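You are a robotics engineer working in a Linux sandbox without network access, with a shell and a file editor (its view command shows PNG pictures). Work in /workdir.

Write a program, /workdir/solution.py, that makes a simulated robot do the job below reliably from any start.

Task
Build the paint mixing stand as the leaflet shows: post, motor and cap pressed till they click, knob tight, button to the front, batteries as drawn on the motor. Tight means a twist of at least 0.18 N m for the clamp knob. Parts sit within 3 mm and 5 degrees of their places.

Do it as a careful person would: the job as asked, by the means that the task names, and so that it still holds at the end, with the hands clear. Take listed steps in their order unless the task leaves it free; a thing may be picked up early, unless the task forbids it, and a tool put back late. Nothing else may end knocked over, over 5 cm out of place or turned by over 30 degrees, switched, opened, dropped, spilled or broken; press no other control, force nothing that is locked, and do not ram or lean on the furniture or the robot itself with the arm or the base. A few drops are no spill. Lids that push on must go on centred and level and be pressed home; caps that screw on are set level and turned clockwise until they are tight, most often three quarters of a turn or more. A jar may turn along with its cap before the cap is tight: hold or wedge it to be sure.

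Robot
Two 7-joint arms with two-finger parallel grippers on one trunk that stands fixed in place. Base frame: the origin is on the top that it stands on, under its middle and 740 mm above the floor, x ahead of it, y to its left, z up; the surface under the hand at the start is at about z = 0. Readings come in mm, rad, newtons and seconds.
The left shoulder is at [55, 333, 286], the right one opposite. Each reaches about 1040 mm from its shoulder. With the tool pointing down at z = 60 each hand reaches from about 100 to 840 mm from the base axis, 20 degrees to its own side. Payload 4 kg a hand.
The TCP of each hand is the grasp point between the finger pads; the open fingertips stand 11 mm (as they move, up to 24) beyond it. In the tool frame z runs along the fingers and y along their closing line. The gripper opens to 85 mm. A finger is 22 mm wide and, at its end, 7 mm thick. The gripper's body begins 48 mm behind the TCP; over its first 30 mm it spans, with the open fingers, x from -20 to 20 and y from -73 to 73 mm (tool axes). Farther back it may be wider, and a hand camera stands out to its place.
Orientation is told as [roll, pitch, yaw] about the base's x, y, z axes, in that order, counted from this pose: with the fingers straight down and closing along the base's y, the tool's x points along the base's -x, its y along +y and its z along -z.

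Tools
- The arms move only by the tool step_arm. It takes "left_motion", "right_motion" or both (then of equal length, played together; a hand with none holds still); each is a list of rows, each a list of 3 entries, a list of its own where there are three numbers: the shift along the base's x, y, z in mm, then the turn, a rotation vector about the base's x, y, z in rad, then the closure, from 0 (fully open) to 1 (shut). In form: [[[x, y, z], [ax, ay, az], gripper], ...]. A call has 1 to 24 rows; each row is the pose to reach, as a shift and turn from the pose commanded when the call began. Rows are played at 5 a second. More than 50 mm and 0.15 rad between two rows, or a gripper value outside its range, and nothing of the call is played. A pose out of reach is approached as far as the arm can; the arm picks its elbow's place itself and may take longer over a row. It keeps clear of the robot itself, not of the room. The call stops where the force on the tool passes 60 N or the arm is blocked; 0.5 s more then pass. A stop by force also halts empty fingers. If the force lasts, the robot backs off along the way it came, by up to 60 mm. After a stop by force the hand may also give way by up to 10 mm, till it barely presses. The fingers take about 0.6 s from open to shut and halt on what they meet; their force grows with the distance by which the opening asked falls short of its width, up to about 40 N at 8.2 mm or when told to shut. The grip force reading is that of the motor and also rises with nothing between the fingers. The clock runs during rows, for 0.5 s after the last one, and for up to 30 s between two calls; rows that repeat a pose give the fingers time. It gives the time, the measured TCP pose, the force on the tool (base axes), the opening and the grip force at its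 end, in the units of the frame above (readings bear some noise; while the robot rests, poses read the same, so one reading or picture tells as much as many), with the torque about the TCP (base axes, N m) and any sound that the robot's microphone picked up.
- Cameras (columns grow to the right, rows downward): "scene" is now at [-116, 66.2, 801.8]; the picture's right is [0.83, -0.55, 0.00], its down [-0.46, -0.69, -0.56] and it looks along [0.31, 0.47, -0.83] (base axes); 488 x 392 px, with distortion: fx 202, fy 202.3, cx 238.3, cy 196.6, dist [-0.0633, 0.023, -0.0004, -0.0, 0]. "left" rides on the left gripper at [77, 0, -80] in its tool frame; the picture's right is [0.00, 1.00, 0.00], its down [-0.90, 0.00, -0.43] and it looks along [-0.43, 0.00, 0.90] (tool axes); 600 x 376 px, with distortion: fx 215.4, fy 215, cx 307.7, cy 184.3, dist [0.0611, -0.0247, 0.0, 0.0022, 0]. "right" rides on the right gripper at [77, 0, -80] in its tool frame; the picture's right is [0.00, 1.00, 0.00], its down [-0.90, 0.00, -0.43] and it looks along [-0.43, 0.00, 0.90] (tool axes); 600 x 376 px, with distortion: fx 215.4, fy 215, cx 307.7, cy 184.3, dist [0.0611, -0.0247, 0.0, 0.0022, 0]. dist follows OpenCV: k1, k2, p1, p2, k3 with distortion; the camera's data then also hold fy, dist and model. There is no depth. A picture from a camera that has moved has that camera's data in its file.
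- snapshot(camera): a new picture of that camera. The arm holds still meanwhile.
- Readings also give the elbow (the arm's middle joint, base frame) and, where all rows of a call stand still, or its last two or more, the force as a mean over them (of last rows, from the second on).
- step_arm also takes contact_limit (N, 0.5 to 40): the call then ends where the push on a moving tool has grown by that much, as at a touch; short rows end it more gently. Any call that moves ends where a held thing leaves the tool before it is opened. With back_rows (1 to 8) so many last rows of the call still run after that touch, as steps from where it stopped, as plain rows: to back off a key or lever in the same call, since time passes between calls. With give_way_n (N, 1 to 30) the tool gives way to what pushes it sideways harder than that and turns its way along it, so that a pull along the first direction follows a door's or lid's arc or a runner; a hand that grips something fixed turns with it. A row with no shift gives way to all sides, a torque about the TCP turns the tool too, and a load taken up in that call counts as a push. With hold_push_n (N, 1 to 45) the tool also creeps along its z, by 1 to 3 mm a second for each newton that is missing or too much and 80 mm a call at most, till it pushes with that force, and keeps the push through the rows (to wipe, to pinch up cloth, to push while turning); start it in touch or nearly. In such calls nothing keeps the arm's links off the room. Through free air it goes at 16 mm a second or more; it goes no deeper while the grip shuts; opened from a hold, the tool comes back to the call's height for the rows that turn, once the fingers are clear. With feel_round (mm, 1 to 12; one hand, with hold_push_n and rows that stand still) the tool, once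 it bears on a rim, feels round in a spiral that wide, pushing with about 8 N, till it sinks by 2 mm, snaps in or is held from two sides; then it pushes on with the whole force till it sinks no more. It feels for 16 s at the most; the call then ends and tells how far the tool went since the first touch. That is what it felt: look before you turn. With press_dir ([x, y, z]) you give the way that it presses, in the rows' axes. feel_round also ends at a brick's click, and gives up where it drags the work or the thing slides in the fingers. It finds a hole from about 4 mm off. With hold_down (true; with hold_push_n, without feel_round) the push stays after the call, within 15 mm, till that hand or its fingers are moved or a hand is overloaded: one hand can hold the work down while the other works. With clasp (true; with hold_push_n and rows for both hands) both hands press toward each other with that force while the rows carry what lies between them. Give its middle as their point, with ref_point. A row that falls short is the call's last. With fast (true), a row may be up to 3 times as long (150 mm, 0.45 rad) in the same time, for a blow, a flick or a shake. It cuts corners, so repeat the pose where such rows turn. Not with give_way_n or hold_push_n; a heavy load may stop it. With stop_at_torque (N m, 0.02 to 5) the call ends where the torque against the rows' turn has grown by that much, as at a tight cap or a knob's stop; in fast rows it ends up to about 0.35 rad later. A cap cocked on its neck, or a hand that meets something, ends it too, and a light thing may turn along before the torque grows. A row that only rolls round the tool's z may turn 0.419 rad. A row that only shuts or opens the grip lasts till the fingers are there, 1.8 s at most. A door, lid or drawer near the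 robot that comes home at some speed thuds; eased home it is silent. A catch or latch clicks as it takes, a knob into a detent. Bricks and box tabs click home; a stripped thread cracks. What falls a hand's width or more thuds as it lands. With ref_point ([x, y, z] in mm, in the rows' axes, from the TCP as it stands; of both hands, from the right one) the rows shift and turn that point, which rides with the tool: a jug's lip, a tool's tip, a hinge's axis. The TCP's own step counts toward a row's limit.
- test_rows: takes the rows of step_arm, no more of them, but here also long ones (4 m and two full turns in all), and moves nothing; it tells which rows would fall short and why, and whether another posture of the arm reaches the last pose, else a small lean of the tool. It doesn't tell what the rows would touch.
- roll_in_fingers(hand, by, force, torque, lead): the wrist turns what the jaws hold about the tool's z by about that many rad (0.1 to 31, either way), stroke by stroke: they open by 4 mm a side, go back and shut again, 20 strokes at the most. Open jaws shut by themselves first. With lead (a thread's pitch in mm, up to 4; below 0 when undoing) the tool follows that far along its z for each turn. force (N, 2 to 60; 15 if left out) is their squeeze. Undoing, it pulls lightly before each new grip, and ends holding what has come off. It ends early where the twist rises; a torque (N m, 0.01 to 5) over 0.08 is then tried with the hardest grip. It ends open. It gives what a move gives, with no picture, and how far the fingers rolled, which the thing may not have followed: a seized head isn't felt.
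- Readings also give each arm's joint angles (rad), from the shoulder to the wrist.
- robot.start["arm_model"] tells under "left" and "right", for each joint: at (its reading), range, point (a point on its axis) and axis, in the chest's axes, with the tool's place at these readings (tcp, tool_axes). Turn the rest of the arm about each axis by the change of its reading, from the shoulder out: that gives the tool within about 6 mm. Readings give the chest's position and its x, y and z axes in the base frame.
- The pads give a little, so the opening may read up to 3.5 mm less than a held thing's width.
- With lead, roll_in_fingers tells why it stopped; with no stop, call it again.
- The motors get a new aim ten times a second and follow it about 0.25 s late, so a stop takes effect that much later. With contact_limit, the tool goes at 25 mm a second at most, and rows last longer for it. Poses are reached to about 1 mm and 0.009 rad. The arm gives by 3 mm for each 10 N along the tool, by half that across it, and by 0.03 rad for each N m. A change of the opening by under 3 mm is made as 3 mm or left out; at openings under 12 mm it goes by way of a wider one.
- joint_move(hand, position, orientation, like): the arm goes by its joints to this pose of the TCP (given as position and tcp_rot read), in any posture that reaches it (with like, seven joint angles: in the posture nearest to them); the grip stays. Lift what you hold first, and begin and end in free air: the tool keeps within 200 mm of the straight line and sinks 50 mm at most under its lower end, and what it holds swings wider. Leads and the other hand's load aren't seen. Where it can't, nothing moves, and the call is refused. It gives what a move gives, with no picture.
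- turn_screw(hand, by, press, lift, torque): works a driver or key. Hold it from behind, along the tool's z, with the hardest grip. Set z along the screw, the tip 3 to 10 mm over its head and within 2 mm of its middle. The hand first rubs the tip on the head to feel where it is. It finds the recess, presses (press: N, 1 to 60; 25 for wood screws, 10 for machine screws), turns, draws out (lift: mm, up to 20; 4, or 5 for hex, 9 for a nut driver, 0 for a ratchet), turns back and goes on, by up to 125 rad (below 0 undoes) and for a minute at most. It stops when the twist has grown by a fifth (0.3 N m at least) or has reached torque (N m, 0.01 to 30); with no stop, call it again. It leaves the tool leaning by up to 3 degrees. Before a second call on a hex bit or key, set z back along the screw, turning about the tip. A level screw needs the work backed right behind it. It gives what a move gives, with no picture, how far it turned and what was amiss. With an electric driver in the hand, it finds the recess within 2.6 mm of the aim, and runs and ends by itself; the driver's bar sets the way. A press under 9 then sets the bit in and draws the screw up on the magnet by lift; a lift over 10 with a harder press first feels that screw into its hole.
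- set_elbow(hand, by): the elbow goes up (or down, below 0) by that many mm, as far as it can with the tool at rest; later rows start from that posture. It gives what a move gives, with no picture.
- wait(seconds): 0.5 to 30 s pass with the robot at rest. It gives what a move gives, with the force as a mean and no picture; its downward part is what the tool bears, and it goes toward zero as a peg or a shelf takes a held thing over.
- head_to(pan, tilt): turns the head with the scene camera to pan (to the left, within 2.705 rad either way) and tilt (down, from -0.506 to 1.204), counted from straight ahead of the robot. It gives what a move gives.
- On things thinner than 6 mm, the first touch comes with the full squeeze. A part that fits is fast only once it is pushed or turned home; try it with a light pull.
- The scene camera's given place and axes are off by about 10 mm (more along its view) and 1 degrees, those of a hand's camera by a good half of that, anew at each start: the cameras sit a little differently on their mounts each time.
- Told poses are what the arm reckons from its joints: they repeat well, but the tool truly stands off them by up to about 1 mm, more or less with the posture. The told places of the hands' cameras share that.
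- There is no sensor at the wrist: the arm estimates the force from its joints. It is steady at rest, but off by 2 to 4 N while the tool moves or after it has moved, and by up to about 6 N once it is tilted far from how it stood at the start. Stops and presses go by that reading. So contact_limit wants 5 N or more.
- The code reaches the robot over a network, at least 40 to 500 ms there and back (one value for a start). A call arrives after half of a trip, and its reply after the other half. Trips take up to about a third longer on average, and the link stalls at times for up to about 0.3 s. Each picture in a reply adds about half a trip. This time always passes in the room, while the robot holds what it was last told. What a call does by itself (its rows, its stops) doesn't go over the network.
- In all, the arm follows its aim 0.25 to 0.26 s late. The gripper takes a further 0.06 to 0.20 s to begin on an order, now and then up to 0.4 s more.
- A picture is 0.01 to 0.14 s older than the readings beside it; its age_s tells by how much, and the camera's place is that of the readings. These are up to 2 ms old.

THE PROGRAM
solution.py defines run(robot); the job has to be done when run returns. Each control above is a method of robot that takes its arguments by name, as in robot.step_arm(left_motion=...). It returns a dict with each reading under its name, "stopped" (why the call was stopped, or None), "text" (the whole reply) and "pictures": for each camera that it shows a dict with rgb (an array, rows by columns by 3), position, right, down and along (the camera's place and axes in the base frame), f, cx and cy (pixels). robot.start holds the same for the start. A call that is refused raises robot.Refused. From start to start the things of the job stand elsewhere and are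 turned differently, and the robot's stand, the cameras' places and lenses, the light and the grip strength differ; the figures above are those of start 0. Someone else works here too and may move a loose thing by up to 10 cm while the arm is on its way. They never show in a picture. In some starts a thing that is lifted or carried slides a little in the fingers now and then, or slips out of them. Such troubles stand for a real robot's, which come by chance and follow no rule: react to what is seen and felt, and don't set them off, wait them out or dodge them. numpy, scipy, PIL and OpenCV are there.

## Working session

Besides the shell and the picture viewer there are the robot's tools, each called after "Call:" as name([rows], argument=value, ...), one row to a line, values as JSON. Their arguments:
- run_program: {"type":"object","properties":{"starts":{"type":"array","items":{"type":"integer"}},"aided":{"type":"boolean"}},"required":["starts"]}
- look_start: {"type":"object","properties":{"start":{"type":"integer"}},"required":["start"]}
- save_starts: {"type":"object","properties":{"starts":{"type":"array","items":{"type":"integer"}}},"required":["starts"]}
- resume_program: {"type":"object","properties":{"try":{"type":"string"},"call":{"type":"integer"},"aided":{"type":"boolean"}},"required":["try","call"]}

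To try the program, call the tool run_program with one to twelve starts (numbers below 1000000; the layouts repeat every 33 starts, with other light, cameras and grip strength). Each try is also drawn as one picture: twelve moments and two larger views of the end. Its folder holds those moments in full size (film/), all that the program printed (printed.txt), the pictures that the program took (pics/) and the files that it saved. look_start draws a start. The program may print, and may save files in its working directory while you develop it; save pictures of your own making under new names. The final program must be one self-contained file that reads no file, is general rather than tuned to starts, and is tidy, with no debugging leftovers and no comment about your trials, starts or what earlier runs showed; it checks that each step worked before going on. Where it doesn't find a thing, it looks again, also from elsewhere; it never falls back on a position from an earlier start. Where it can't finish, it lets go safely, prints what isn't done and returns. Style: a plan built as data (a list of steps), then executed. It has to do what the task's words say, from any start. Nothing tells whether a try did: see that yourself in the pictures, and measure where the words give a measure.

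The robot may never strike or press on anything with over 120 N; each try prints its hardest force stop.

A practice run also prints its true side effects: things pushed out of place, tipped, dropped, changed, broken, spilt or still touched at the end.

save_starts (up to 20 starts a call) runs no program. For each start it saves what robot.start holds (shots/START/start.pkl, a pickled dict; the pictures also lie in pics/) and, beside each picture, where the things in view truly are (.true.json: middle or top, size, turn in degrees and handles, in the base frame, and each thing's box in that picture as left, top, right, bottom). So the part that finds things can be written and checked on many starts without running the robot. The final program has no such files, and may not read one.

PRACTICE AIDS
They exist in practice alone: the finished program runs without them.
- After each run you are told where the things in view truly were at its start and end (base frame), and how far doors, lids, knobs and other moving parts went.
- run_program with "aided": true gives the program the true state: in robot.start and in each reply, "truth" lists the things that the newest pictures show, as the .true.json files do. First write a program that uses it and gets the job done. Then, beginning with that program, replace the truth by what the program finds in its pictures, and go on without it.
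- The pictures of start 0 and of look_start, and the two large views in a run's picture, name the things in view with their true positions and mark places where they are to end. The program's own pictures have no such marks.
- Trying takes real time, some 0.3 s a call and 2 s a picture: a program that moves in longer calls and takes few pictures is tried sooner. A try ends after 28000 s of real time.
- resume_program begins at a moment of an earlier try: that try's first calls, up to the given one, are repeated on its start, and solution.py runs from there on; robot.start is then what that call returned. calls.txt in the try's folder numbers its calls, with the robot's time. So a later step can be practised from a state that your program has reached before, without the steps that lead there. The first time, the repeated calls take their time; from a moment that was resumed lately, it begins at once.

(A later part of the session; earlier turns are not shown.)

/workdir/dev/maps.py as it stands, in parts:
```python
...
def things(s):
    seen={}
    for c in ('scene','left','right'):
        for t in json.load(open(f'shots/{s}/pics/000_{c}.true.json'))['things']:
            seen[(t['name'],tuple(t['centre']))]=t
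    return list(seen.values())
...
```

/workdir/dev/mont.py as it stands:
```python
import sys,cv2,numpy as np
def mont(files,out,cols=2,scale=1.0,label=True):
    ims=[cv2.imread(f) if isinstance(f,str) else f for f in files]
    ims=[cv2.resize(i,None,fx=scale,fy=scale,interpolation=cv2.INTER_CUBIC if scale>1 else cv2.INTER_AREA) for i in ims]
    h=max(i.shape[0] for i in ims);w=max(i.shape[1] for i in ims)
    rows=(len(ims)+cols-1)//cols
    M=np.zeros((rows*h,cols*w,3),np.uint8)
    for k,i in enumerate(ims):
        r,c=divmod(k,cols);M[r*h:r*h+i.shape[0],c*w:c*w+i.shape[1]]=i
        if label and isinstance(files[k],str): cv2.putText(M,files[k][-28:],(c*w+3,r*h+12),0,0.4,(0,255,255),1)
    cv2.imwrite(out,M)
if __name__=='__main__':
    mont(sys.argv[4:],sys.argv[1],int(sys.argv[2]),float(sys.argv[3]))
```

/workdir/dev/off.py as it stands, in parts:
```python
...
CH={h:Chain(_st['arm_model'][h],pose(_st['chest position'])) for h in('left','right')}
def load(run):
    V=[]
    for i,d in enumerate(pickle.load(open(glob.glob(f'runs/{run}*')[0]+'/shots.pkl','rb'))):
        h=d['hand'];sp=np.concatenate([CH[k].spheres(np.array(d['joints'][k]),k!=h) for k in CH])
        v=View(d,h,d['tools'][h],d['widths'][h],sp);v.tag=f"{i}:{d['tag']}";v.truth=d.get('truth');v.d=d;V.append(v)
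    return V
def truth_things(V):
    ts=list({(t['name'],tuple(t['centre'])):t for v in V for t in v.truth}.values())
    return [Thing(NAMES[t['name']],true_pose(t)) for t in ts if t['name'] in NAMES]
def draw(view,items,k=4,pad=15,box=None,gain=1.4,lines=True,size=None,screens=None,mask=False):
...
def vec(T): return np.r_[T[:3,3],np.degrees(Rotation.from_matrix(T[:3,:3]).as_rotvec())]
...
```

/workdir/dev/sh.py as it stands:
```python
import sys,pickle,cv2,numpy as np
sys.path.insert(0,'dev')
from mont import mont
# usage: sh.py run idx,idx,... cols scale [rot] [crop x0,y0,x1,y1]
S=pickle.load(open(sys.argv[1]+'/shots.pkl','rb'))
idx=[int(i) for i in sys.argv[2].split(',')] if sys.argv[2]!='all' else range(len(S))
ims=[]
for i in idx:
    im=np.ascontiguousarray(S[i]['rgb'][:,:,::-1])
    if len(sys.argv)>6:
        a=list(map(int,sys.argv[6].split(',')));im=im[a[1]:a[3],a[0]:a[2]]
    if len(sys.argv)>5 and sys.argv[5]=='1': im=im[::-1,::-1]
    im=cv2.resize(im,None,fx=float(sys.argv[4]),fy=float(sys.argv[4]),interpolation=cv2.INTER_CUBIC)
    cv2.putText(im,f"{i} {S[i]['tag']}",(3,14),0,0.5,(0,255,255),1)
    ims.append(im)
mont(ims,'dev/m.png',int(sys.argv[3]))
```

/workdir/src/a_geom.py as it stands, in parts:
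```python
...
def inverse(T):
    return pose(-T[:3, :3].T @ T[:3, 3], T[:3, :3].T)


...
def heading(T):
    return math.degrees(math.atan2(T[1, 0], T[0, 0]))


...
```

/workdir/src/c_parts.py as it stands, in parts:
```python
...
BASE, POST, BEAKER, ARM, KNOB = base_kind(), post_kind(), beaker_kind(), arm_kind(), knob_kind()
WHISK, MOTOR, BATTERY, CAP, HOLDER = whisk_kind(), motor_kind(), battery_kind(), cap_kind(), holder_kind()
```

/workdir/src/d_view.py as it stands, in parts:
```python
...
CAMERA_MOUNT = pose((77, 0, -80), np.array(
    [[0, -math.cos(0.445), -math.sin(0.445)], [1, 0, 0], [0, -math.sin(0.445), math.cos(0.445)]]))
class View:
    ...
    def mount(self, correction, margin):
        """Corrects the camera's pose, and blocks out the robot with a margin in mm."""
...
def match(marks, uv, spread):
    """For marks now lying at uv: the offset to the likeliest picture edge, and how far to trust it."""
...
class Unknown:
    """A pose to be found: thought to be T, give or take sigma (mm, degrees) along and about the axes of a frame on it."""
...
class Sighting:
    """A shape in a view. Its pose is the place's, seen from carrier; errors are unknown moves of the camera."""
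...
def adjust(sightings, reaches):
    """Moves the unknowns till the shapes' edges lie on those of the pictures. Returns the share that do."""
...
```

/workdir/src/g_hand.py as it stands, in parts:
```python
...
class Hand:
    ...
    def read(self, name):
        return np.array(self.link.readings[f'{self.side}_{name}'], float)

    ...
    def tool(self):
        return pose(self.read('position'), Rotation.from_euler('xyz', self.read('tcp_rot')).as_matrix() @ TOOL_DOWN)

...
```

```bash
cd /workdir && python dev/sh.py runs/012_start22 0,1,2,3,4,5,6,7,8 3 1 0; python - <<'E'
import re
t=open('/workdir/dev/list.txt').read().split('\n')
cur=None
for l in t[33:]:
    if not l.startswith(' '): cur=l; print(l); continue
    if any(k in cur for k in ('mixer','whisk','battery','post','knob')):
        m=re.match(r'\s+(\d+) \[(.*?)\] \[(.*?)\] (\S+) (\S+)',l)
        if m: print(f"{m[1]}:({m[2].replace('.0','').replace(' ','')}|{m[4].replace('.0','')}|{m[5]})",end=' ')
E
```

```text
green mixing beaker 33
mixer arm 33
0:(89,434,10|-165|0) 1:(168,220,10|103|0) 2:(160,193,10|100|0) 3:(136,48,10|73|0) 4:(188,209,10|-88|0) 5:(116,620,10|150|0) 6:(69,167,10|56|0) 7:(121,132,10|-146|0) 8:(22,488,10|-9|0) 9:(56,198,10|-76|0) 10:(63,233,10|1|0) 11:(123,501,10|-112|0) 12:(21,184,10|-139|0) 13:(81,185,10|-68|0) 14:(136,204,10|-132|0) 15:(182,172,10|-82|0) 16:(95,194,10|164|0) 17:(130,535,10|-133|0) 18:(129,509,10|75|0) 19:(135,205,10|-102|0) 20:(76,497,10|-17|0) 21:(104,207,10|-10|0) 22:(134,185,10|-95|0) 23:(31,190,10|-122|0) 24:(218,314,10|-61|0) 25:(125,193,10|-71|0) 26:(116,201,10|-16|0) 27:(92,118,10|116|0) 28:(437,268,10|91|0) 29:(120,19,10|-98|0) 30:(95,189,10|-175|0) 31:(117,543,10|133|0) 32:(140,458,10|47|0) long whisk 33
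0:(378,159,101|-86|0) 1:(369,-117,101|-103|0) 2:(302,-115,101|-91|0) 3:(347,-132,101|-89|0) 4:(323,-40,101|-103|0) 5:(421,194,101|-82|0) 6:(327,-148,101|-94|0) 7:(343,-147,101|-110|0) 8:(366,46,101|-91|0) 9:(336,-158,101|-111|0) 10:(376,-122,101|-84|0) 11:(367,190,101|-91|0) 12:(285,-67,101|-90|0) 13:(332,-143,101|-69|0) 14:(357,-106,101|-87|0) 15:(354,-64,101|-85|0) 16:(321,-107,101|-95|0) 17:(315,69,101|-101|0) 18:(339,198,101|-93|0) 19:(369,-154,101|-67|0) 20:(318,37,101|-109|0) 21:(348,-111,101|-96|0) 22:(327,-137,101|-102|0) 23:(270,-120,101|-86|0) 24:(373,-114,101|-94|0) 25:(323,-111,101|-95|0) 26:(331,-152,101|-103|0) 27:(338,-6,101|-90|0) 28:(417,-103,101|-64|0) 29:(286,-158,101|-95|0) 30:(317,-157,101|-81|0) 31:(293,192,101|-105|0) 32:(275,81,101|-93|0) red-tipped battery 64
0:(157,247,25|-3|0) 0:(375,211,31|-86|180) 1:(213,9,25|-68|0) 1:(381,-67,31|-103|180) 2:(366,-55,25|158|0) 2:(303,-63,31|-91|180) 3:(153,284,25|-4|0) 3:(346,-80,31|-89|180) 4:(146,366,25|104|0) 4:(335,11,31|-103|180) 5:(85,435,25|-14|0) 5:(414,246,31|-82|180) 6:(262,-24,25|51|0) 6:(330,-97,31|-94|180) 7:(426,133,25|-121|0) 7:(361,-98,31|-110|180) 8:(165,369,25|-47|0) 8:(367,98,31|-91|180) 9:(188,-2,25|-127|0) 9:(354,-109,31|-111|180) 10:(281,-132,25|-157|0) 10:(371,-70,31|-84|180) 11:(246,231,25|27|0) 11:(368,242,31|-91|180) 12:(285,-15,31|-90|180) 13:(434,96,25|152|0) 13:(313,-94,31|-69|180) 14:(427,-129,25|-13|0) 14:(355,-54,31|-87|180) 15:(349,-13,31|-85|180) 16:(169,116,25|81|0) 16:(325,-55,31|-95|180) 17:(154,284,25|69|0) 17:(326,120,31|-101|180) 18:(435,471,25|-50|0) 18:(342,250,31|-93|180) 19:(147,-17,25|117|0) 19:(348,-107,31|-67|180) 20:(184,300,25|31|0) 20:(335,86,31|-109|180) 21:(237,-203,25|14|0) 21:(353,-59,31|-96|180) 22:(316,281,25|-168|0) 22:(338,-86,31|-102|180) 23:(24,80,25|91|0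) 23:(267,-68,31|-86|180) 24:(384,198,25|-80|0) 24:(376,-62,31|-94|180) 25:(394,46,25|35|0) 25:(327,-59,31|-95|180) 26:(126,-20,25|140|0) 26:(342,-101,31|-103|180) 27:(266,14,25|-103|0) 27:(338,46,31|-90|180) 28:(62,120,25|76|0) 28:(394,-56,31|-64|180) 29:(208,-166,25|81|0) 29:(291,-107,31|-95|180) 30:(425,298,25|38|0) 30:(308,-106,31|-81|180) 31:(384,288,25|-47|0) 31:(306,242,31|-105|180) 32:(186,262,25|8|0) 32:(278,133,31|-93|180) square post 33
0:(384,611,68|-93|0) 1:(389,273,68|-64|0) 2:(400,345,68|-122|0) 3:(452,366,68|-90|0) 4:(396,365,14|-94|87) 5:(236,661,68|-106|0) 6:(355,315,14|103|87) 7:(413,379,13|115|86) 8:(420,534,68|-89|0) 9:(406,255,14|-105|87) 10:(371,345,68|-86|0) 11:(384,622,68|-102|0) 12:(339,381,14|20|87) 13:(506,262,68|-90|0) 14:(403,349,14|139|87) 15:(381,441,14|165|87) 16:(357,383,13|78|86) 17:(373,565,14|34|87) 18:(387,620,68|-73|0) 19:(388,354,14|-137|87) 20:(456,526,68|-71|0) 21:(367,364,14|56|87) 22:(402,283,68|-126|0) 23:(345,241,68|-70|0) 24:(432,385,14|-40|87) 25:(366,380,68|-107|0) 26:(386,323,14|115|87) 27:(425,412,14|86|87) 28:(375,329,68|-94|0) 29:(423,294,68|-76|0) 30:(361,308,68|-111|0) 31:(382,661,14|-98|87) 32:(401,484,68|-90|0) clamp knob 32
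0:(358,666,10|-85|0) 1:(313,354,10|-98|0) 2:(280,340,10|-74|0) 3:(205,339,10|-105|0) 4:(203,321,10|-109|0) 6:(242,356,10|-72|0) 7:(309,384,10|-96|0) 8:(223,566,10|-63|0) 9:(157,311,10|-129|0) 10:(348,289,10|33|0) 11:(158,658,10|-68|0) 12:(144,352,10|-113|0) 13:(209,294,10|-52|0) 14:(280,314,10|80|0) 15:(201,313,10|-85|0) 16:(192,371,10|-77|0) 17:(264,469,10|-94|0) 18:(236,671,10|-53|0) 19:(218,338,10|-140|0) 20:(388,575,10|-98|0) 21:(359,277,10|-46|0) 22:(349,369,10|-92|0) 23:(265,339,10|-52|0) 24:(326,375,10|172|0) 25:(215,380,10|-108|0) 26:(264,304,10|-79|0) 27:(198,391,10|-123|0) 28:(198,258,10|-69|0) 29:(354,268,10|-55|0) 30:(328,383,10|-96|0) 31:(242,657,10|22|0) 32:(329,536,10|15|0) mixer motor 33
0:(272,593,19|44|99) 1:(287,283,19|-33|99) 2:(273,275,19|95|99) 3:(299,283,19|-148|99) 4:(204,398,51|-127|0) 5:(163,478,51|-118|0) 6:(242,277,19|-84|99) 7:(265,281,19|-109|99) 8:(262,467,19|-111|99) 9:(246,276,19|146|99) 10:(196,303,19|-39|99) 11:(225,578,51|-94|0) 12:(134,235,51|-61|0) 13:(384,261,51|-57|0) 14:(401,187,51|-107|0) 15:(296,385,19|-126|99) 16:(251,291,19|-151|99) 17:(393,400,51|-84|0) 18:(251,574,19|-26|99) 19:(259,260,19|78|99) 20:(196,463,51|-91|0) 21:(241,303,19|78|99) 22:(244,281,51|-85|0) 23:(163,280,51|-77|0) 24:(337,274,19|24|99) 25:(274,282,19|63|99) 26:(204,290,51|-115|0) 27:(317,429,19|-64|99) 28:(284,297,19|-126|99) 29:(183,296,19|68|99) 30:(268,269,19|-131|99) 31:(274,562,51|-91|0) 32:(267,479,19|164|99) battery cap 33
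0:(229,142,12|-164|0) 1:(233,-60,12|40|0) 2:(186,-151,12|-70|0) 3:(159,-132,12|-20|0) 4:(247,-76,12|-77|0) 5:(234,215,12|-122|0) 6:(110,19,12|-106|0) 7:(199,-142,12|138|0) 8:(276,63,12|-67|0) 9:(207,-144,12|-68|0) 10:(145,-62,12|15|0) 11:(239,142,12|-110|0) 12:(178,-86,12|-179|0) 13:(180,-50,12|53|0) 14:(259,-41,12|13|0) 15:(230,33,12|-79|0) 16:(156,-26,12|-36|0) 17:(208,178,12|-115|0) 18:(221,192,12|-114|0) 19:(195,-118,12|-6|0) 20:(115,88,12|130|0) 21:(129,-52,12|-46|0) 22:(131,-83,12|113|0) 23:(129,-119,12|-140|0) 24:(303,-76,12|87|0) 25:(102,-30,12|-117|0) 26:(220,-139,12|95|0) 27:(198,73,12|-77|0) 28:(141,-98,12|-93|0) 29:(214,-110,12|106|0) 30:(220,-107,12|-78|0) 31:(177,144,12|-64|0) 32:(119,66,12|173|0) blue spinner arm 33
orange spinner arm 33
spinner leaflet 24
spinner base 10
whisk holder 33
0:(375,206,74|-86|0) 1:(379,-71,74|-103|0) 2:(303,-68,74|-91|0) 3:(346,-85,74|-89|0) 4:(334,6,74|-103|0) 5:(414,241,74|-82|0) 6:(330,-102,74|-94|0) 7:(359,-103,74|-110|0) 8:(366,93,74|-91|0) 9:(353,-114,74|-111|0) 10:(372,-75,74|-84|0) 11:(368,237,74|-91|0) 12:(285,-20,74|-90|0) 13:(315,-99,74|-69|0) 14:(355,-59,74|-87|0) 15:(349,-18,74|-85|0) 16:(325,-60,74|-95|0) 17:(325,115,74|-101|0) 18:(341,245,74|-93|0) 19:(350,-111,74|-67|0) 20:(333,81,74|-109|0) 21:(353,-64,74|-96|0) 22:(337,-91,74|-102|0) 23:(267,-73,74|-86|0) 24:(376,-67,74|-94|0) 25:(327,-64,74|-95|0) 26:(341,-106,74|-103|0) 27:(338,41,74|-90|0) 28:(396,-61,74|-64|0) 29:(290,-112,74|-95|0) 30:(309,-111,74|-81|0) 31:(305,238,74|-105|0) 32:(277,128,74|-93|0) canvas peg 44
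thrust ring 2
mixer leaflet 28
1:(554,115,133|-94|0) 2:(544,58,133|-80|0) 3:(531,90,133|-79|0) 4:(575,192,133|-92|0) 6:(555,106,133|-88|0) 7:(569,120,133|-90|0) 8:(571,290,133|-89|0) 9:(569,120,133|-90|0) 10:(571,140,133|-91|0) 12:(532,145,133|-90|0) 13:(571,9,133|-94|0) 14:(574,128,133|-91|0) 15:(541,145,133|-101|0) 16:(494,66,133|-93|0) 17:(565,254,133|-95|0) 19:(567,59,133|-86|0) 20:(567,268,133|-85|0) 21:(568,183,133|-91|0) 22:(549,91,133|-89|0) 23:(497,20,133|-87|0) 24:(545,92,133|-91|0) 25:(580,150,133|-91|0) 26:(566,130,133|-90|0) 27:(573,239,133|-89|0) 28:(569,120,133|-90|0) 29:(569,120,133|-90|0) 30:(571,171,133|-88|0) 32:(576,379,133|-89|0) mixer stand base 26
1:(295,124,24|-90|0) 2:(295,124,24|-90|0) 3:(295,124,24|-90|0) 4:(295,225,24|-90|0) 6:(295,124,24|-90|0) 7:(295,125,24|-90|0) 8:(295,324,24|-90|0) 9:(295,124,24|-90|0) 10:(295,125,24|-90|0) 12:(245,174,24|-90|0) 13:(295,124,24|-90|0) 14:(295,124,24|-90|0) 16:(295,124,24|-90|0) 17:(295,325,24|-90|0) 19:(295,124,24|-90|0) 20:(295,324,24|-90|0) 21:(295,124,24|-90|0) 22:(295,124,24|-90|0) 23:(245,125,24|-90|0) 24:(295,124,24|-90|0) 25:(295,125,24|-90|0) 26:(295,125,24|-90|0) 27:(295,224,24|-90|0) 28:(295,125,24|-90|0) 29:(295,124,24|-90|0) 30:(295,124,24|-90|0) 
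```

View /workdir/dev/m.png

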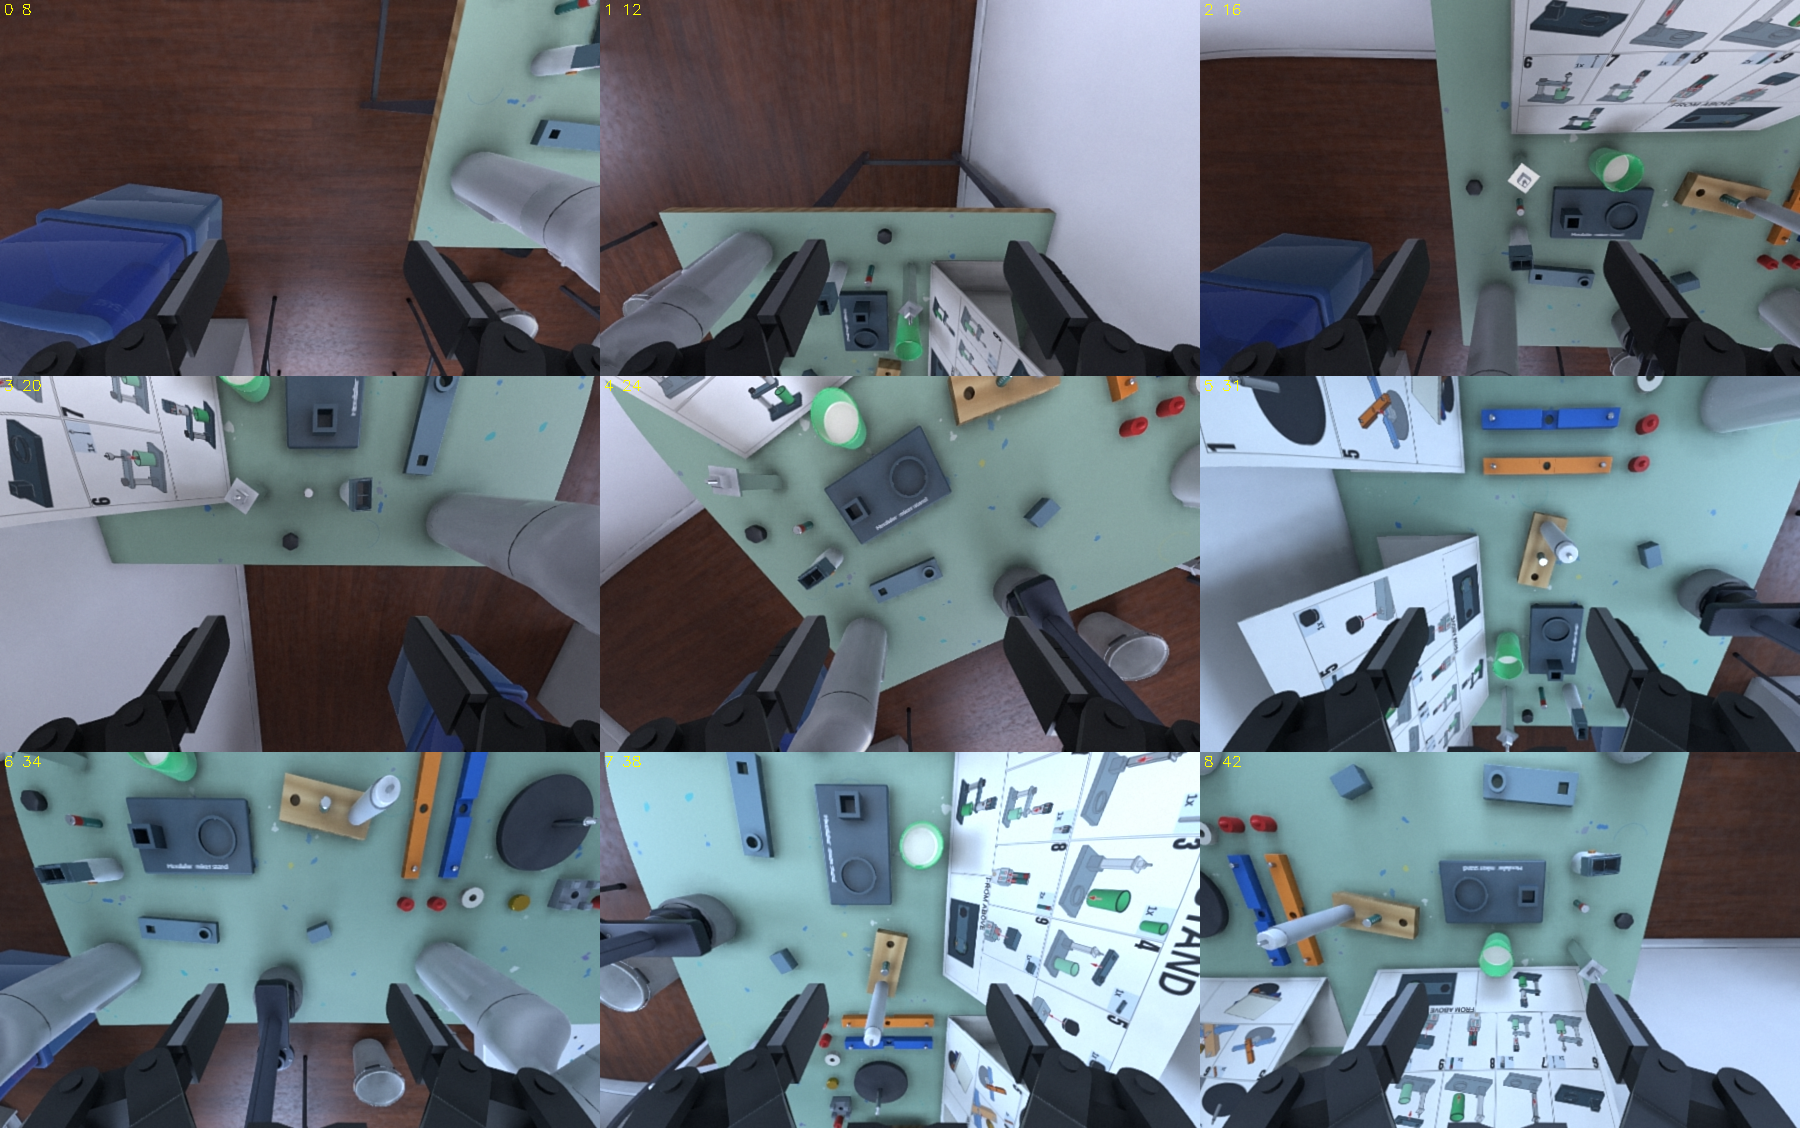

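```bash
cd /workdir && cat > dev/c2.py <<'E'
exec(open('dev/off.py').read())
V=load('012')
for v in V: print(v.tag[:22].ljust(22),v.side[0],vec(inverse(v.tool@CAMERA_MOUNT)@v.told),v.told[:3,3]-(v.tool@CAMERA_MOUNT)[:3,3],v.d.get('age_s'),round(heading(v.tool)),v.opening)
print({k:v for k,v in V[0].d.items() if k not in('rgb','truth','things','tools')})
E
python dev/c2.py; tail -n 45 runs/012_start22/printed.txt | cut -c1-260
```

```text
0:8                    l [-0.07  0.22 -0.75  0.01 -0.   -0.01] [0.06 0.07 0.78] 0.031 0 85.2
1:12                   l [ 0.25  0.53 -0.67 -0.03 -0.03  0.05] [ 0.25 -0.26  0.81] 0.034 90 85.2
2:16                   l [ 0.01  0.31 -0.96  0.03  0.05  0.08] [ 0.04 -0.01  1.01] 0.02 0 85.2
3:20                   l [ 0.19  0.39 -0.91  0.08 -0.05  0.06] [-0.19  0.04  0.98] 0.043 -90 85.2
4:24                   l [-0.08  0.61 -0.85  0.08  0.03  0.08] [-0.19  0.21  1.  ] 0.033 -30 85.2
5:31                   r [-0.27 -0.82  0.64  0.04 -0.01 -0.03] [ 0.26 -0.54 -0.89] 0.022 -90 85.2
6:34                   r [ 0.39 -0.78  0.91 -0.01  0.07  0.12] [ 0.42 -0.39 -1.13] 0.035 0 85.2
7:38                   r [ 0.42 -0.21  1.18 -0.07  0.05  0.04] [ 0.42 -0.22 -1.18] 0.021 90 85.2
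8:42                   r [-0.45  0.01  1.16 -0.   -0.07 -0.01] [ 0.42 -0.45 -1.08] 0.021 180 85.2
9:46                   r [-0.44 -0.07  1.    0.01 -0.02 -0.05] [ 0.36 -0.44 -0.93] 0.024 -180 85.2
10:50                  r [ 0.22 -0.32  0.83 -0.   -0.    0.07] [ 0.05 -0.35 -0.84] 0.04 60 85.2
11:55                  r [-0.03 -1.08  0.35  0.01 -0.    0.04] [ 0.2  -0.3  -1.07] 0.036 -60 85.2
12:62                  r [-0.52 -0.98  0.79 -0.01 -0.05 -0.03] [ 0.3  -0.43 -1.26] 0.021 -150 85.2
13:71                  l [ 0.16  0.93 -0.46  0.04 -0.08 -0.01] [0.18 0.17 1.02] 0.026 -180 85.2
14:76                  l [ 0.15  0.98 -0.3   0.11  0.    0.  ] [-0.3   0.21  0.97] 0.045 -60 85.2
15:82                  l [ 0.04  0.77 -0.38 -0.03 -0.   -0.01] [ 0.04 -0.15  0.85] 0.031 90 85.2
16:86                  l [ 0.13  0.65 -0.47 -0.02  0.04  0.15] [-0.11 -0.22  0.78] 0.021 30 85.2
17:91 see post         l [-0.12  0.88 -0.42 -0.    0.02 -0.03] [ 0.14 -0.24  0.94] 0.037 144 28.4
18:93 see post         l [ 0.03  1.06 -0.69 -0.05 -0.05 -0.03] [ 0.14 -0.07  1.25] 0.046 144 28.4
19:97 held post        l [-0.55  1.36 -0.49 -0.07 -0.08  0.08] [ 0.08 -0.74  1.35] 0.046 144 13.9
20:104 held post       l [ 0.13  0.86 -0.6   0.04 -0.1  -0.03] [-0.13  0.1   1.04] 0.045 -90 13.9
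21:105 see base        l [ 0.33  0.78 -0.53  0.04 -0.12 -0.01] [-0.33  0.1   0.94] 0.018 -90 13.9
22:107 held post       l [ 0.23  1.   -0.59  0.02 -0.11 -0.01] [-0.23  0.2   1.14] 0.018 -90 13.9
23:108 see base        l [ 0.13  0.68 -0.19  0.01 -0.1  -0.01] [-0.13  0.3   0.64] 0.031 -90 13.9
24:113                 l [-0.27  0.76 -0.46  0.15 -0.05 -0.  ] [0.27 0.13 0.88] 0.03 -91 13.9
25:116 see post        l [-0.32  0.88 -0.27  0.1  -0.06  0.  ] [0.33 0.36 0.84] 0.029 -92 28.4
26:123 see beaker      r [-0.62 -0.48  0.92  0.02 -0.06  0.02] [ 0.19 -0.64 -1.01] 0.015 176 71.2
27:125 see beaker      r [-0.21 -0.04  0.51  0.05 -0.05 -0.03] [ 0.28 -0.23 -0.41] 0.035 176 71.2
28:129 held beaker     r [-0.21 -0.87  1.02 -0.03 -0.11 -0.02] [-0.01 -0.2  -1.34] 0.038 176 57.1
29:133 held beaker     r [-0.07  0.13  1.04 -0.06 -0.07  0.03] [ 0.73 -0.27 -0.71] 0.024 165 57.1
30:134 see base        r [ 0.02  0.18  0.94 -0.06 -0.06  0.04] [ 0.73 -0.17 -0.61] 0.044 165 57.1
31:136 held beaker     r [-0.18 -0.08  0.87  0.03 -0.07 -0.02] [ 0.44 -0.3  -0.72] 0.021 165 57.1
32:137 see base        r [-0.03  0.17  0.83  0.04 -0.06  0.01] [ 0.64 -0.2  -0.52] 0.021 165 57.1
33:140                 r [-0.3  -0.21  0.95 -0.02 -0.07 -0.05] [ 0.37 -0.41 -0.86] 0.027 165 57.1
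34:143 see beaker      r [-0.2  -0.19  1.35 -0.03 -0.07 -0.04] [ 0.66 -0.38 -1.15] 0.02 165 71.2
35:145 see arm         r [ 0.07  0.24  1.03 -0.04  0.07 -0.03] [ 0.03 -0.43 -0.97] 0.013 85 55.3
36:147 see arm         r [ 0.47  0.12  1.01 -0.05  0.06  0.04] [ 0.44 -0.34 -0.97] 0.013 85 55.3
37:151 held arm        r [ 0.14 -0.05  1.08 -0.01 -0.01  0.12] [ 0.13 -0.15 -1.07] 0.016 85 42.0
38:154 held arm        r [ 0.07  0.33  1.18 -0.01  0.02  0.  ] [ 0.07 -0.54 -1.1 ] 0.022 90 42.0
39:155 see base        r [ 0.17  0.39  1.39 -0.02  0.01  0.02] [ 0.17 -0.64 -1.3 ] 0.032 90 42.0
40:157 held arm        r [ 0.29  0.1   0.91 -0.09 -0.    0.01] [ 0.29 -0.26 -0.88] 0.015 90 42.0
41:158 see base        r [ 0.49  0.04  0.7  -0.08  0.01  0.02] [ 0.49 -0.16 -0.68] 0.015 90 42.0
42:161                 r [ 0.25  0.45  1.11 -0.03 -0.01  0.01] [ 0.26 -0.65 -1.01] 0.028 90 42.0
43:164 see arm         r [ 0.75  0.14  0.65 -0.06  0.    0.03] [ 0.76 -0.25 -0.61] 0.031 90 55.9
{'position': array([190.5, 640.2, 407. ]), 'right': array([-0., -1.,  0.]), 'down': array([-0.94,  0.  ,  0.35]), 'along': array([-0.35, -0.  , -0.94]), 'f': 215.4, 'cx': 307.7, 'cy': 184.3, 'fy': 215.0, 'dist': array([ 0.06, -0.02,  0.  ,  0.  ,  0.  ]), 'model': 'radial', 'age_s': 0.031, 'hand': 'left', 'tag': '8 ', 'widths': {'left': 85.2, 'right': 85.2}, 'joints': {'left': array([ 0.98,  0.  ,  2.51,  1.82, -0.09,  1.32,  1.55]), 'right': array([-0.62,  0.14,  0.23,  1.44, -0.04,  1.57,  2.44])}, 'load': None}
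#131 t236 step_arm r 18  [292.1  84.5 122.6] [ -0.3 -14.9 -14.6] F [-2.  -1.5 -0.4] w 57.1 13.6 q [ 1.17  0.59 -0.08  1.73  0.41  0.85  1.37] ["right joints allow a turn about the tool's z of: [4.189, -2.269]"]
#132 t238 step_arm r 3  [292.1  84.8 136.1] [  0.  -14.8 -15. ] F [-0.6 -1.  -2.7] w 57.1 13.5 q [ 1.16  0.57 -0.09  1.72  0.4   0.88  1.38] ["right joints allow a turn about the tool's z of: [4.363, -2.269]"]
   HELD green mixing beaker [295.0, 84.0, 99.0] 75.0 0 believed [294.9   84.05  99.76]
   TRUE mixer stand base [295.0, 124.0, 24.0] -90.0 0 [0.0, 48.0] believed [295. 124.  24.]
#135 t239 step_arm r 3  [291.7  84.3 107. ] [  0.  -14.9 -15. ] F [-1.5 -2.  -0.7] w 57.1 13.3 q [ 1.19  0.61 -0.05  1.75  0.41  0.8   1.36] ["right joints allow a turn about the tool's z of: [4.014, -2.269]"]
   HELD green mixing beaker [294.0, 83.0, 70.0] 75.0 0 believed [294.57  83.53  70.66]
   TRUE mixer stand base [295.0, 124.0, 24.0] -90.0 0 [0.0, 48.0] believed [295. 124.  24.]
#138 t241 step_arm r 2  [292.   84.5 105. ] [  0.  -14.8 -15. ] F [-1.8 -2.3 -0.7] w 57.1 13.3 q [ 1.19  0.62 -0.05  1.75  0.41  0.79  1.36] ["right joints allow a turn about the tool's z of: [4.014, -2.269]"]
#139 t242 step_arm r 5 {'contact_limit': 6} [292.2  85.3  94.2] [  0.2 -15.4 -15.1] F [-3.  -2.7  3.8] w 57.1 14.3 q [ 1.21  0.64 -0.04  1.76  0.42  0.76  1.33] ["right joints allow a turn about the tool's z of: [4.014, -2.269]"]
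   proud 0.867517549382427 off [0.13 0.51]
#141 t244 step_arm r 2  [292.3  85.3  94.2] [  0.2 -15.3 -15.1] F [-1.9 -1.8  0. ] w 71.2 0.2 q [ 1.21  0.64 -0.04  1.76  0.42  0.76  1.33] ["right joints allow a turn about the tool's z of: [4.014, -2.269]"]
#142 t246 step_arm r 5  [272.8  90.1 164. ] [  0.2 -15.3 -15.1] F [-1.1 -0.9 -1.2] w 71.2 0.1 q [ 1.22  0.52 -0.08  1.69  0.38  0.95  1.36] ["right joints allow a turn about the tool's z of: [4.712, -2.269]"]
   TRUE green mixing beaker [295.0, 84.0, 57.0] 75.0 0 [18.0, 96.0] believed [295.42  84.58  57.89]
CHECKPOINT arm 143
arm [('right', 15, 15, np.float64(3.0))]
#144 t250 step_arm r 13  [132.  159.4 100.7] [ -0.2  15.2 -95. ] F [-0.4 -0.3 -0.6] w 55.3 0.0 q [ 1.46  0.55  0.08  1.93 -0.17  0.41  0.23] ["right joints allow a turn about the tool's z of: [3.665, -4.014]"]
   TRUE mixer arm [134.0, 185.0, 10.0] -95.0 0 [0.0, 20.0] believed [134.   185.    10.25]
#146 t251 step_arm r 3  [132.8 171.9  57.1] [ -0.2  15.2 -94.9] F [-1.  -0.2 -1.1] w 55.3 0.0 q [ 1.45  0.65  0.05  1.92 -0.18  0.31  0.24] ["right joints allow a turn about the tool's z of: [3.142, -4.014]"]
   TRUE mixer arm [134.0, 185.0, 10.0] -95.0 0 [0.0, 20.0] believed [134.   185.    10.25]
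#148 t253 step_arm r 3 {'contact_limit': 9} [133.7 178.8  27.3] [ -0.2  15.2 -94.9] F [-0.7 -0.1 -0.6] w 55.3 0.0 q [ 1.43  0.73  0.03  1.9  -0.18  0.25  0.24] ["right joints allow a turn about the tool's z of: [2.967, -4.014]"]
#149 t255 step_arm r 2  [133.7 178.8  27.6] [ -0.2  15.2 -94.9] F [-0.6 -0.2 -0.7] w 42.0 45.0 q [ 1.43  0.72  0.03  1.9  -0.18  0.25  0.24] ["right joints allow a turn about the tool's z of: [2.967, -4.014]"]
#150 t256 step_arm r 3  [133.6 178.5  58.9] [ -0.2  15.2 -94.8] F [-1.3 -0.2 -2.3] w 42.0 44.6 q [ 1.45  0.66  0.05  1.89 -0.17  0.33  0.23] ["right joints allow a turn about the tool's z of: [3.142, -4.014]"]
   HELD mixer arm [134.0, 185.0, 41.0] -95.0 0 believed [134.02 184.28  40.77]
#152 t260 step_arm r 16  [295.6 127.9 186.5] [  0.2  14.8 -90.2] F [-0.9 -0.8 -0.8] w 42.0 43.9 q [ 1.1   0.46  0.12  1.72 -0.27  0.77  0.75] ["right joints allow a turn about the tool's z of: [4.538, -3.491]"]
#153 t262 step_arm r 4  [294.9 128.3 217.9] [  0.2  14.8 -90.2] F [-0.8  0.1 -3.5] w 42.0 44.9 q [ 1.13  0.42  0.16  1.67 -0.27  0.86  0.73] ["right joints allow a turn about the tool's z of: [4.363, -3.491]"]
   HELD mixer arm [295.0, 134.0, 200.0] -90.0 1 believed [294.98 133.97 199.73]
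   TRUE mixer stand base [295.0, 124.0, 24.0] -90.0 0 [0.0, 48.0] believed [295. 124.  24.]
#156 t264 step_arm r 3  [294.7 128.3 188.1] [  0.1  15.3 -90.2] F [ 0.2 -0.2 -1.3] w 42.0 44.6 q [ 1.11  0.45  0.14  1.72 -0.29  0.77  0.77] ["right joints allow a turn about the tool's z of: [4.538, -3.491]"]
   HELD mixer arm [295.0, 134.0, 171.0] -90.0 0 believed [294.76 134.13 169.98]
   TRUE mixer stand base [295.0, 124.0, 24.0] -90.0 0 [0.0, 48.0] believed [295. 124.  24.]
#159 t265 step_arm r 2  [295.2 127.7 185.7] [  0.1  15.3 -90.2] F [-0.3  0.2 -1.5] w 42.0 45.0 q [ 1.1   0.45  0.13  1.73 -0.29  0.76  0.77] ["right joints allow a turn about the tool's z of: [4.538, -3.491]"]
#160 t268 step_arm r 9 {'contact_limit': 6} [294.9 128.4 154. ] [  0.1  14.9 -89.9] F [-0.7  0.4 -0.6] w 42.0 45.2 q [ 1.09  0.5   0.11  1.76 -0.31  0.68  0.8 ] ["right joints allow a turn about the tool's z of: [4.538, -3.491]"]
   proud -2.40287852709659 off [-0.1   0.43]
#162 t269 step_arm r 2  [295.  128.1 154.2] [  0.1  14.9 -89.9] F [-1.   0.4 -0.1] w 55.9 0.0 q [ 1.09  0.5   0.11  1.76 -0.31  0.68  0.8 ] ["right joints allow a turn about the tool's z of: [4.538, -3.491]"]
#163 t271 step_arm r 5  [294.3 108.5 227.1] [  0.1  15.  -89.9] F [ 0.8  0.1 -1.6] w 55.9 0.1 q [ 1.08  0.37  0.13  1.71 -0.26  0.86  0.75] ["right joints allow a turn about the tool's z of: [4.538, -3.491]"]
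   TRUE mixer arm [391.0, 203.0, 8.0] -72.0 177 [-6.0, 22.0] believed [294.93 134.1  135.84]
CHECKPOINT knob 164
knob []
Traceback (most recent call last):
  File "solution.py", line 1468, in run
    checkpoint(job,step.name.replace(' ','_')); job.do(step)
                                                ~~~~~~^^^^^^
  File "solution.py", line 1377, in do
    raise Setback(f'there is no way to bring the {step.name} to its place')
<run_path>.Setback: there is no way to bring the knob to its place
```

```bash
cd /workdir && cat > dev/c3.py <<'E'
exec(open('dev/off.py').read())
V=load('012');T=truth_things(V[:9])
def calib(views,things,reaches=(12,8,5,3,2,2)):
    for v in views: v.mount(np.eye(4),8)
    M={h:Unknown(np.eye(4),[6,6,6,.7,.7,.7]) for h in CH};U={t:Unknown(t.pose,[3,3,.01,.05,.05,2]) for t in things}
    S=[]
    for v in views:
        sh=Unknown(np.eye(4),[.5,.5,.5,.06,.06,.06]);v.sh=sh
        S+=[Sighting(v,t.kind.shape,U[t],None,(M[v.side],sh)) for t in things]
    t0=time.time();s=adjust(S,reaches)
    print('support %.2f'%s,'%.1fs'%(time.time()-t0),{h:vec(M[h].pose) for h in M},vec(U[things[0]].pose))
    a=np.array([vec(v.sh.pose) for v in views[2:]]);print(np.sqrt((a**2).mean(0)),(a[:,:3]**2).mean()**.5)
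    return M,U
B=[t for t in T if t.kind is BASE];big=B+[t for t in T if t.kind in(ARM,HOLDER,CAP,KNOB)]
calib(V[:17],big)
for v in V: v.told=v.tool@CAMERA_MOUNT
M,U=calib(V[:17],big)
for v in V: v.mount(M[v.side].pose,1.5)
b=B[0];P=U[b].pose
mont([draw(V[i],[(b.kind.shape,P)],size=600,lines=l,gain=1.8) for i in (9,10,13) for l in (0,1)]+[draw(V[i],[(b.kind.shape,P)],size=600,lines=l,gain=1.8) for i in (21,) for l in (0,1)],'dev/m.png',2)
E
python dev/c3.py
```

```text
support 0.73 1.4s {'left': array([-4.29, -2.76,  9.14,  0.06,  0.09, -0.25]), 'right': array([ 1.  , -0.8 , -3.77, -0.42,  0.05, -0.04])} [295.19 124.55  -0.01   0.04  -0.08 -89.84]
[0.53 0.53 0.57 0.06 0.04 0.05] 0.543934647248513
support 0.73 1.3s {'left': array([-4.29, -2.  ,  8.58,  0.1 ,  0.08, -0.23]), 'right': array([ 0.83, -1.41, -2.75, -0.43,  0.07, -0.04])} [294.94 125.01  -0.01   0.03  -0.07 -89.83]
[0.48 0.47 0.58 0.05 0.05 0.04] 0.5131097518267469
```

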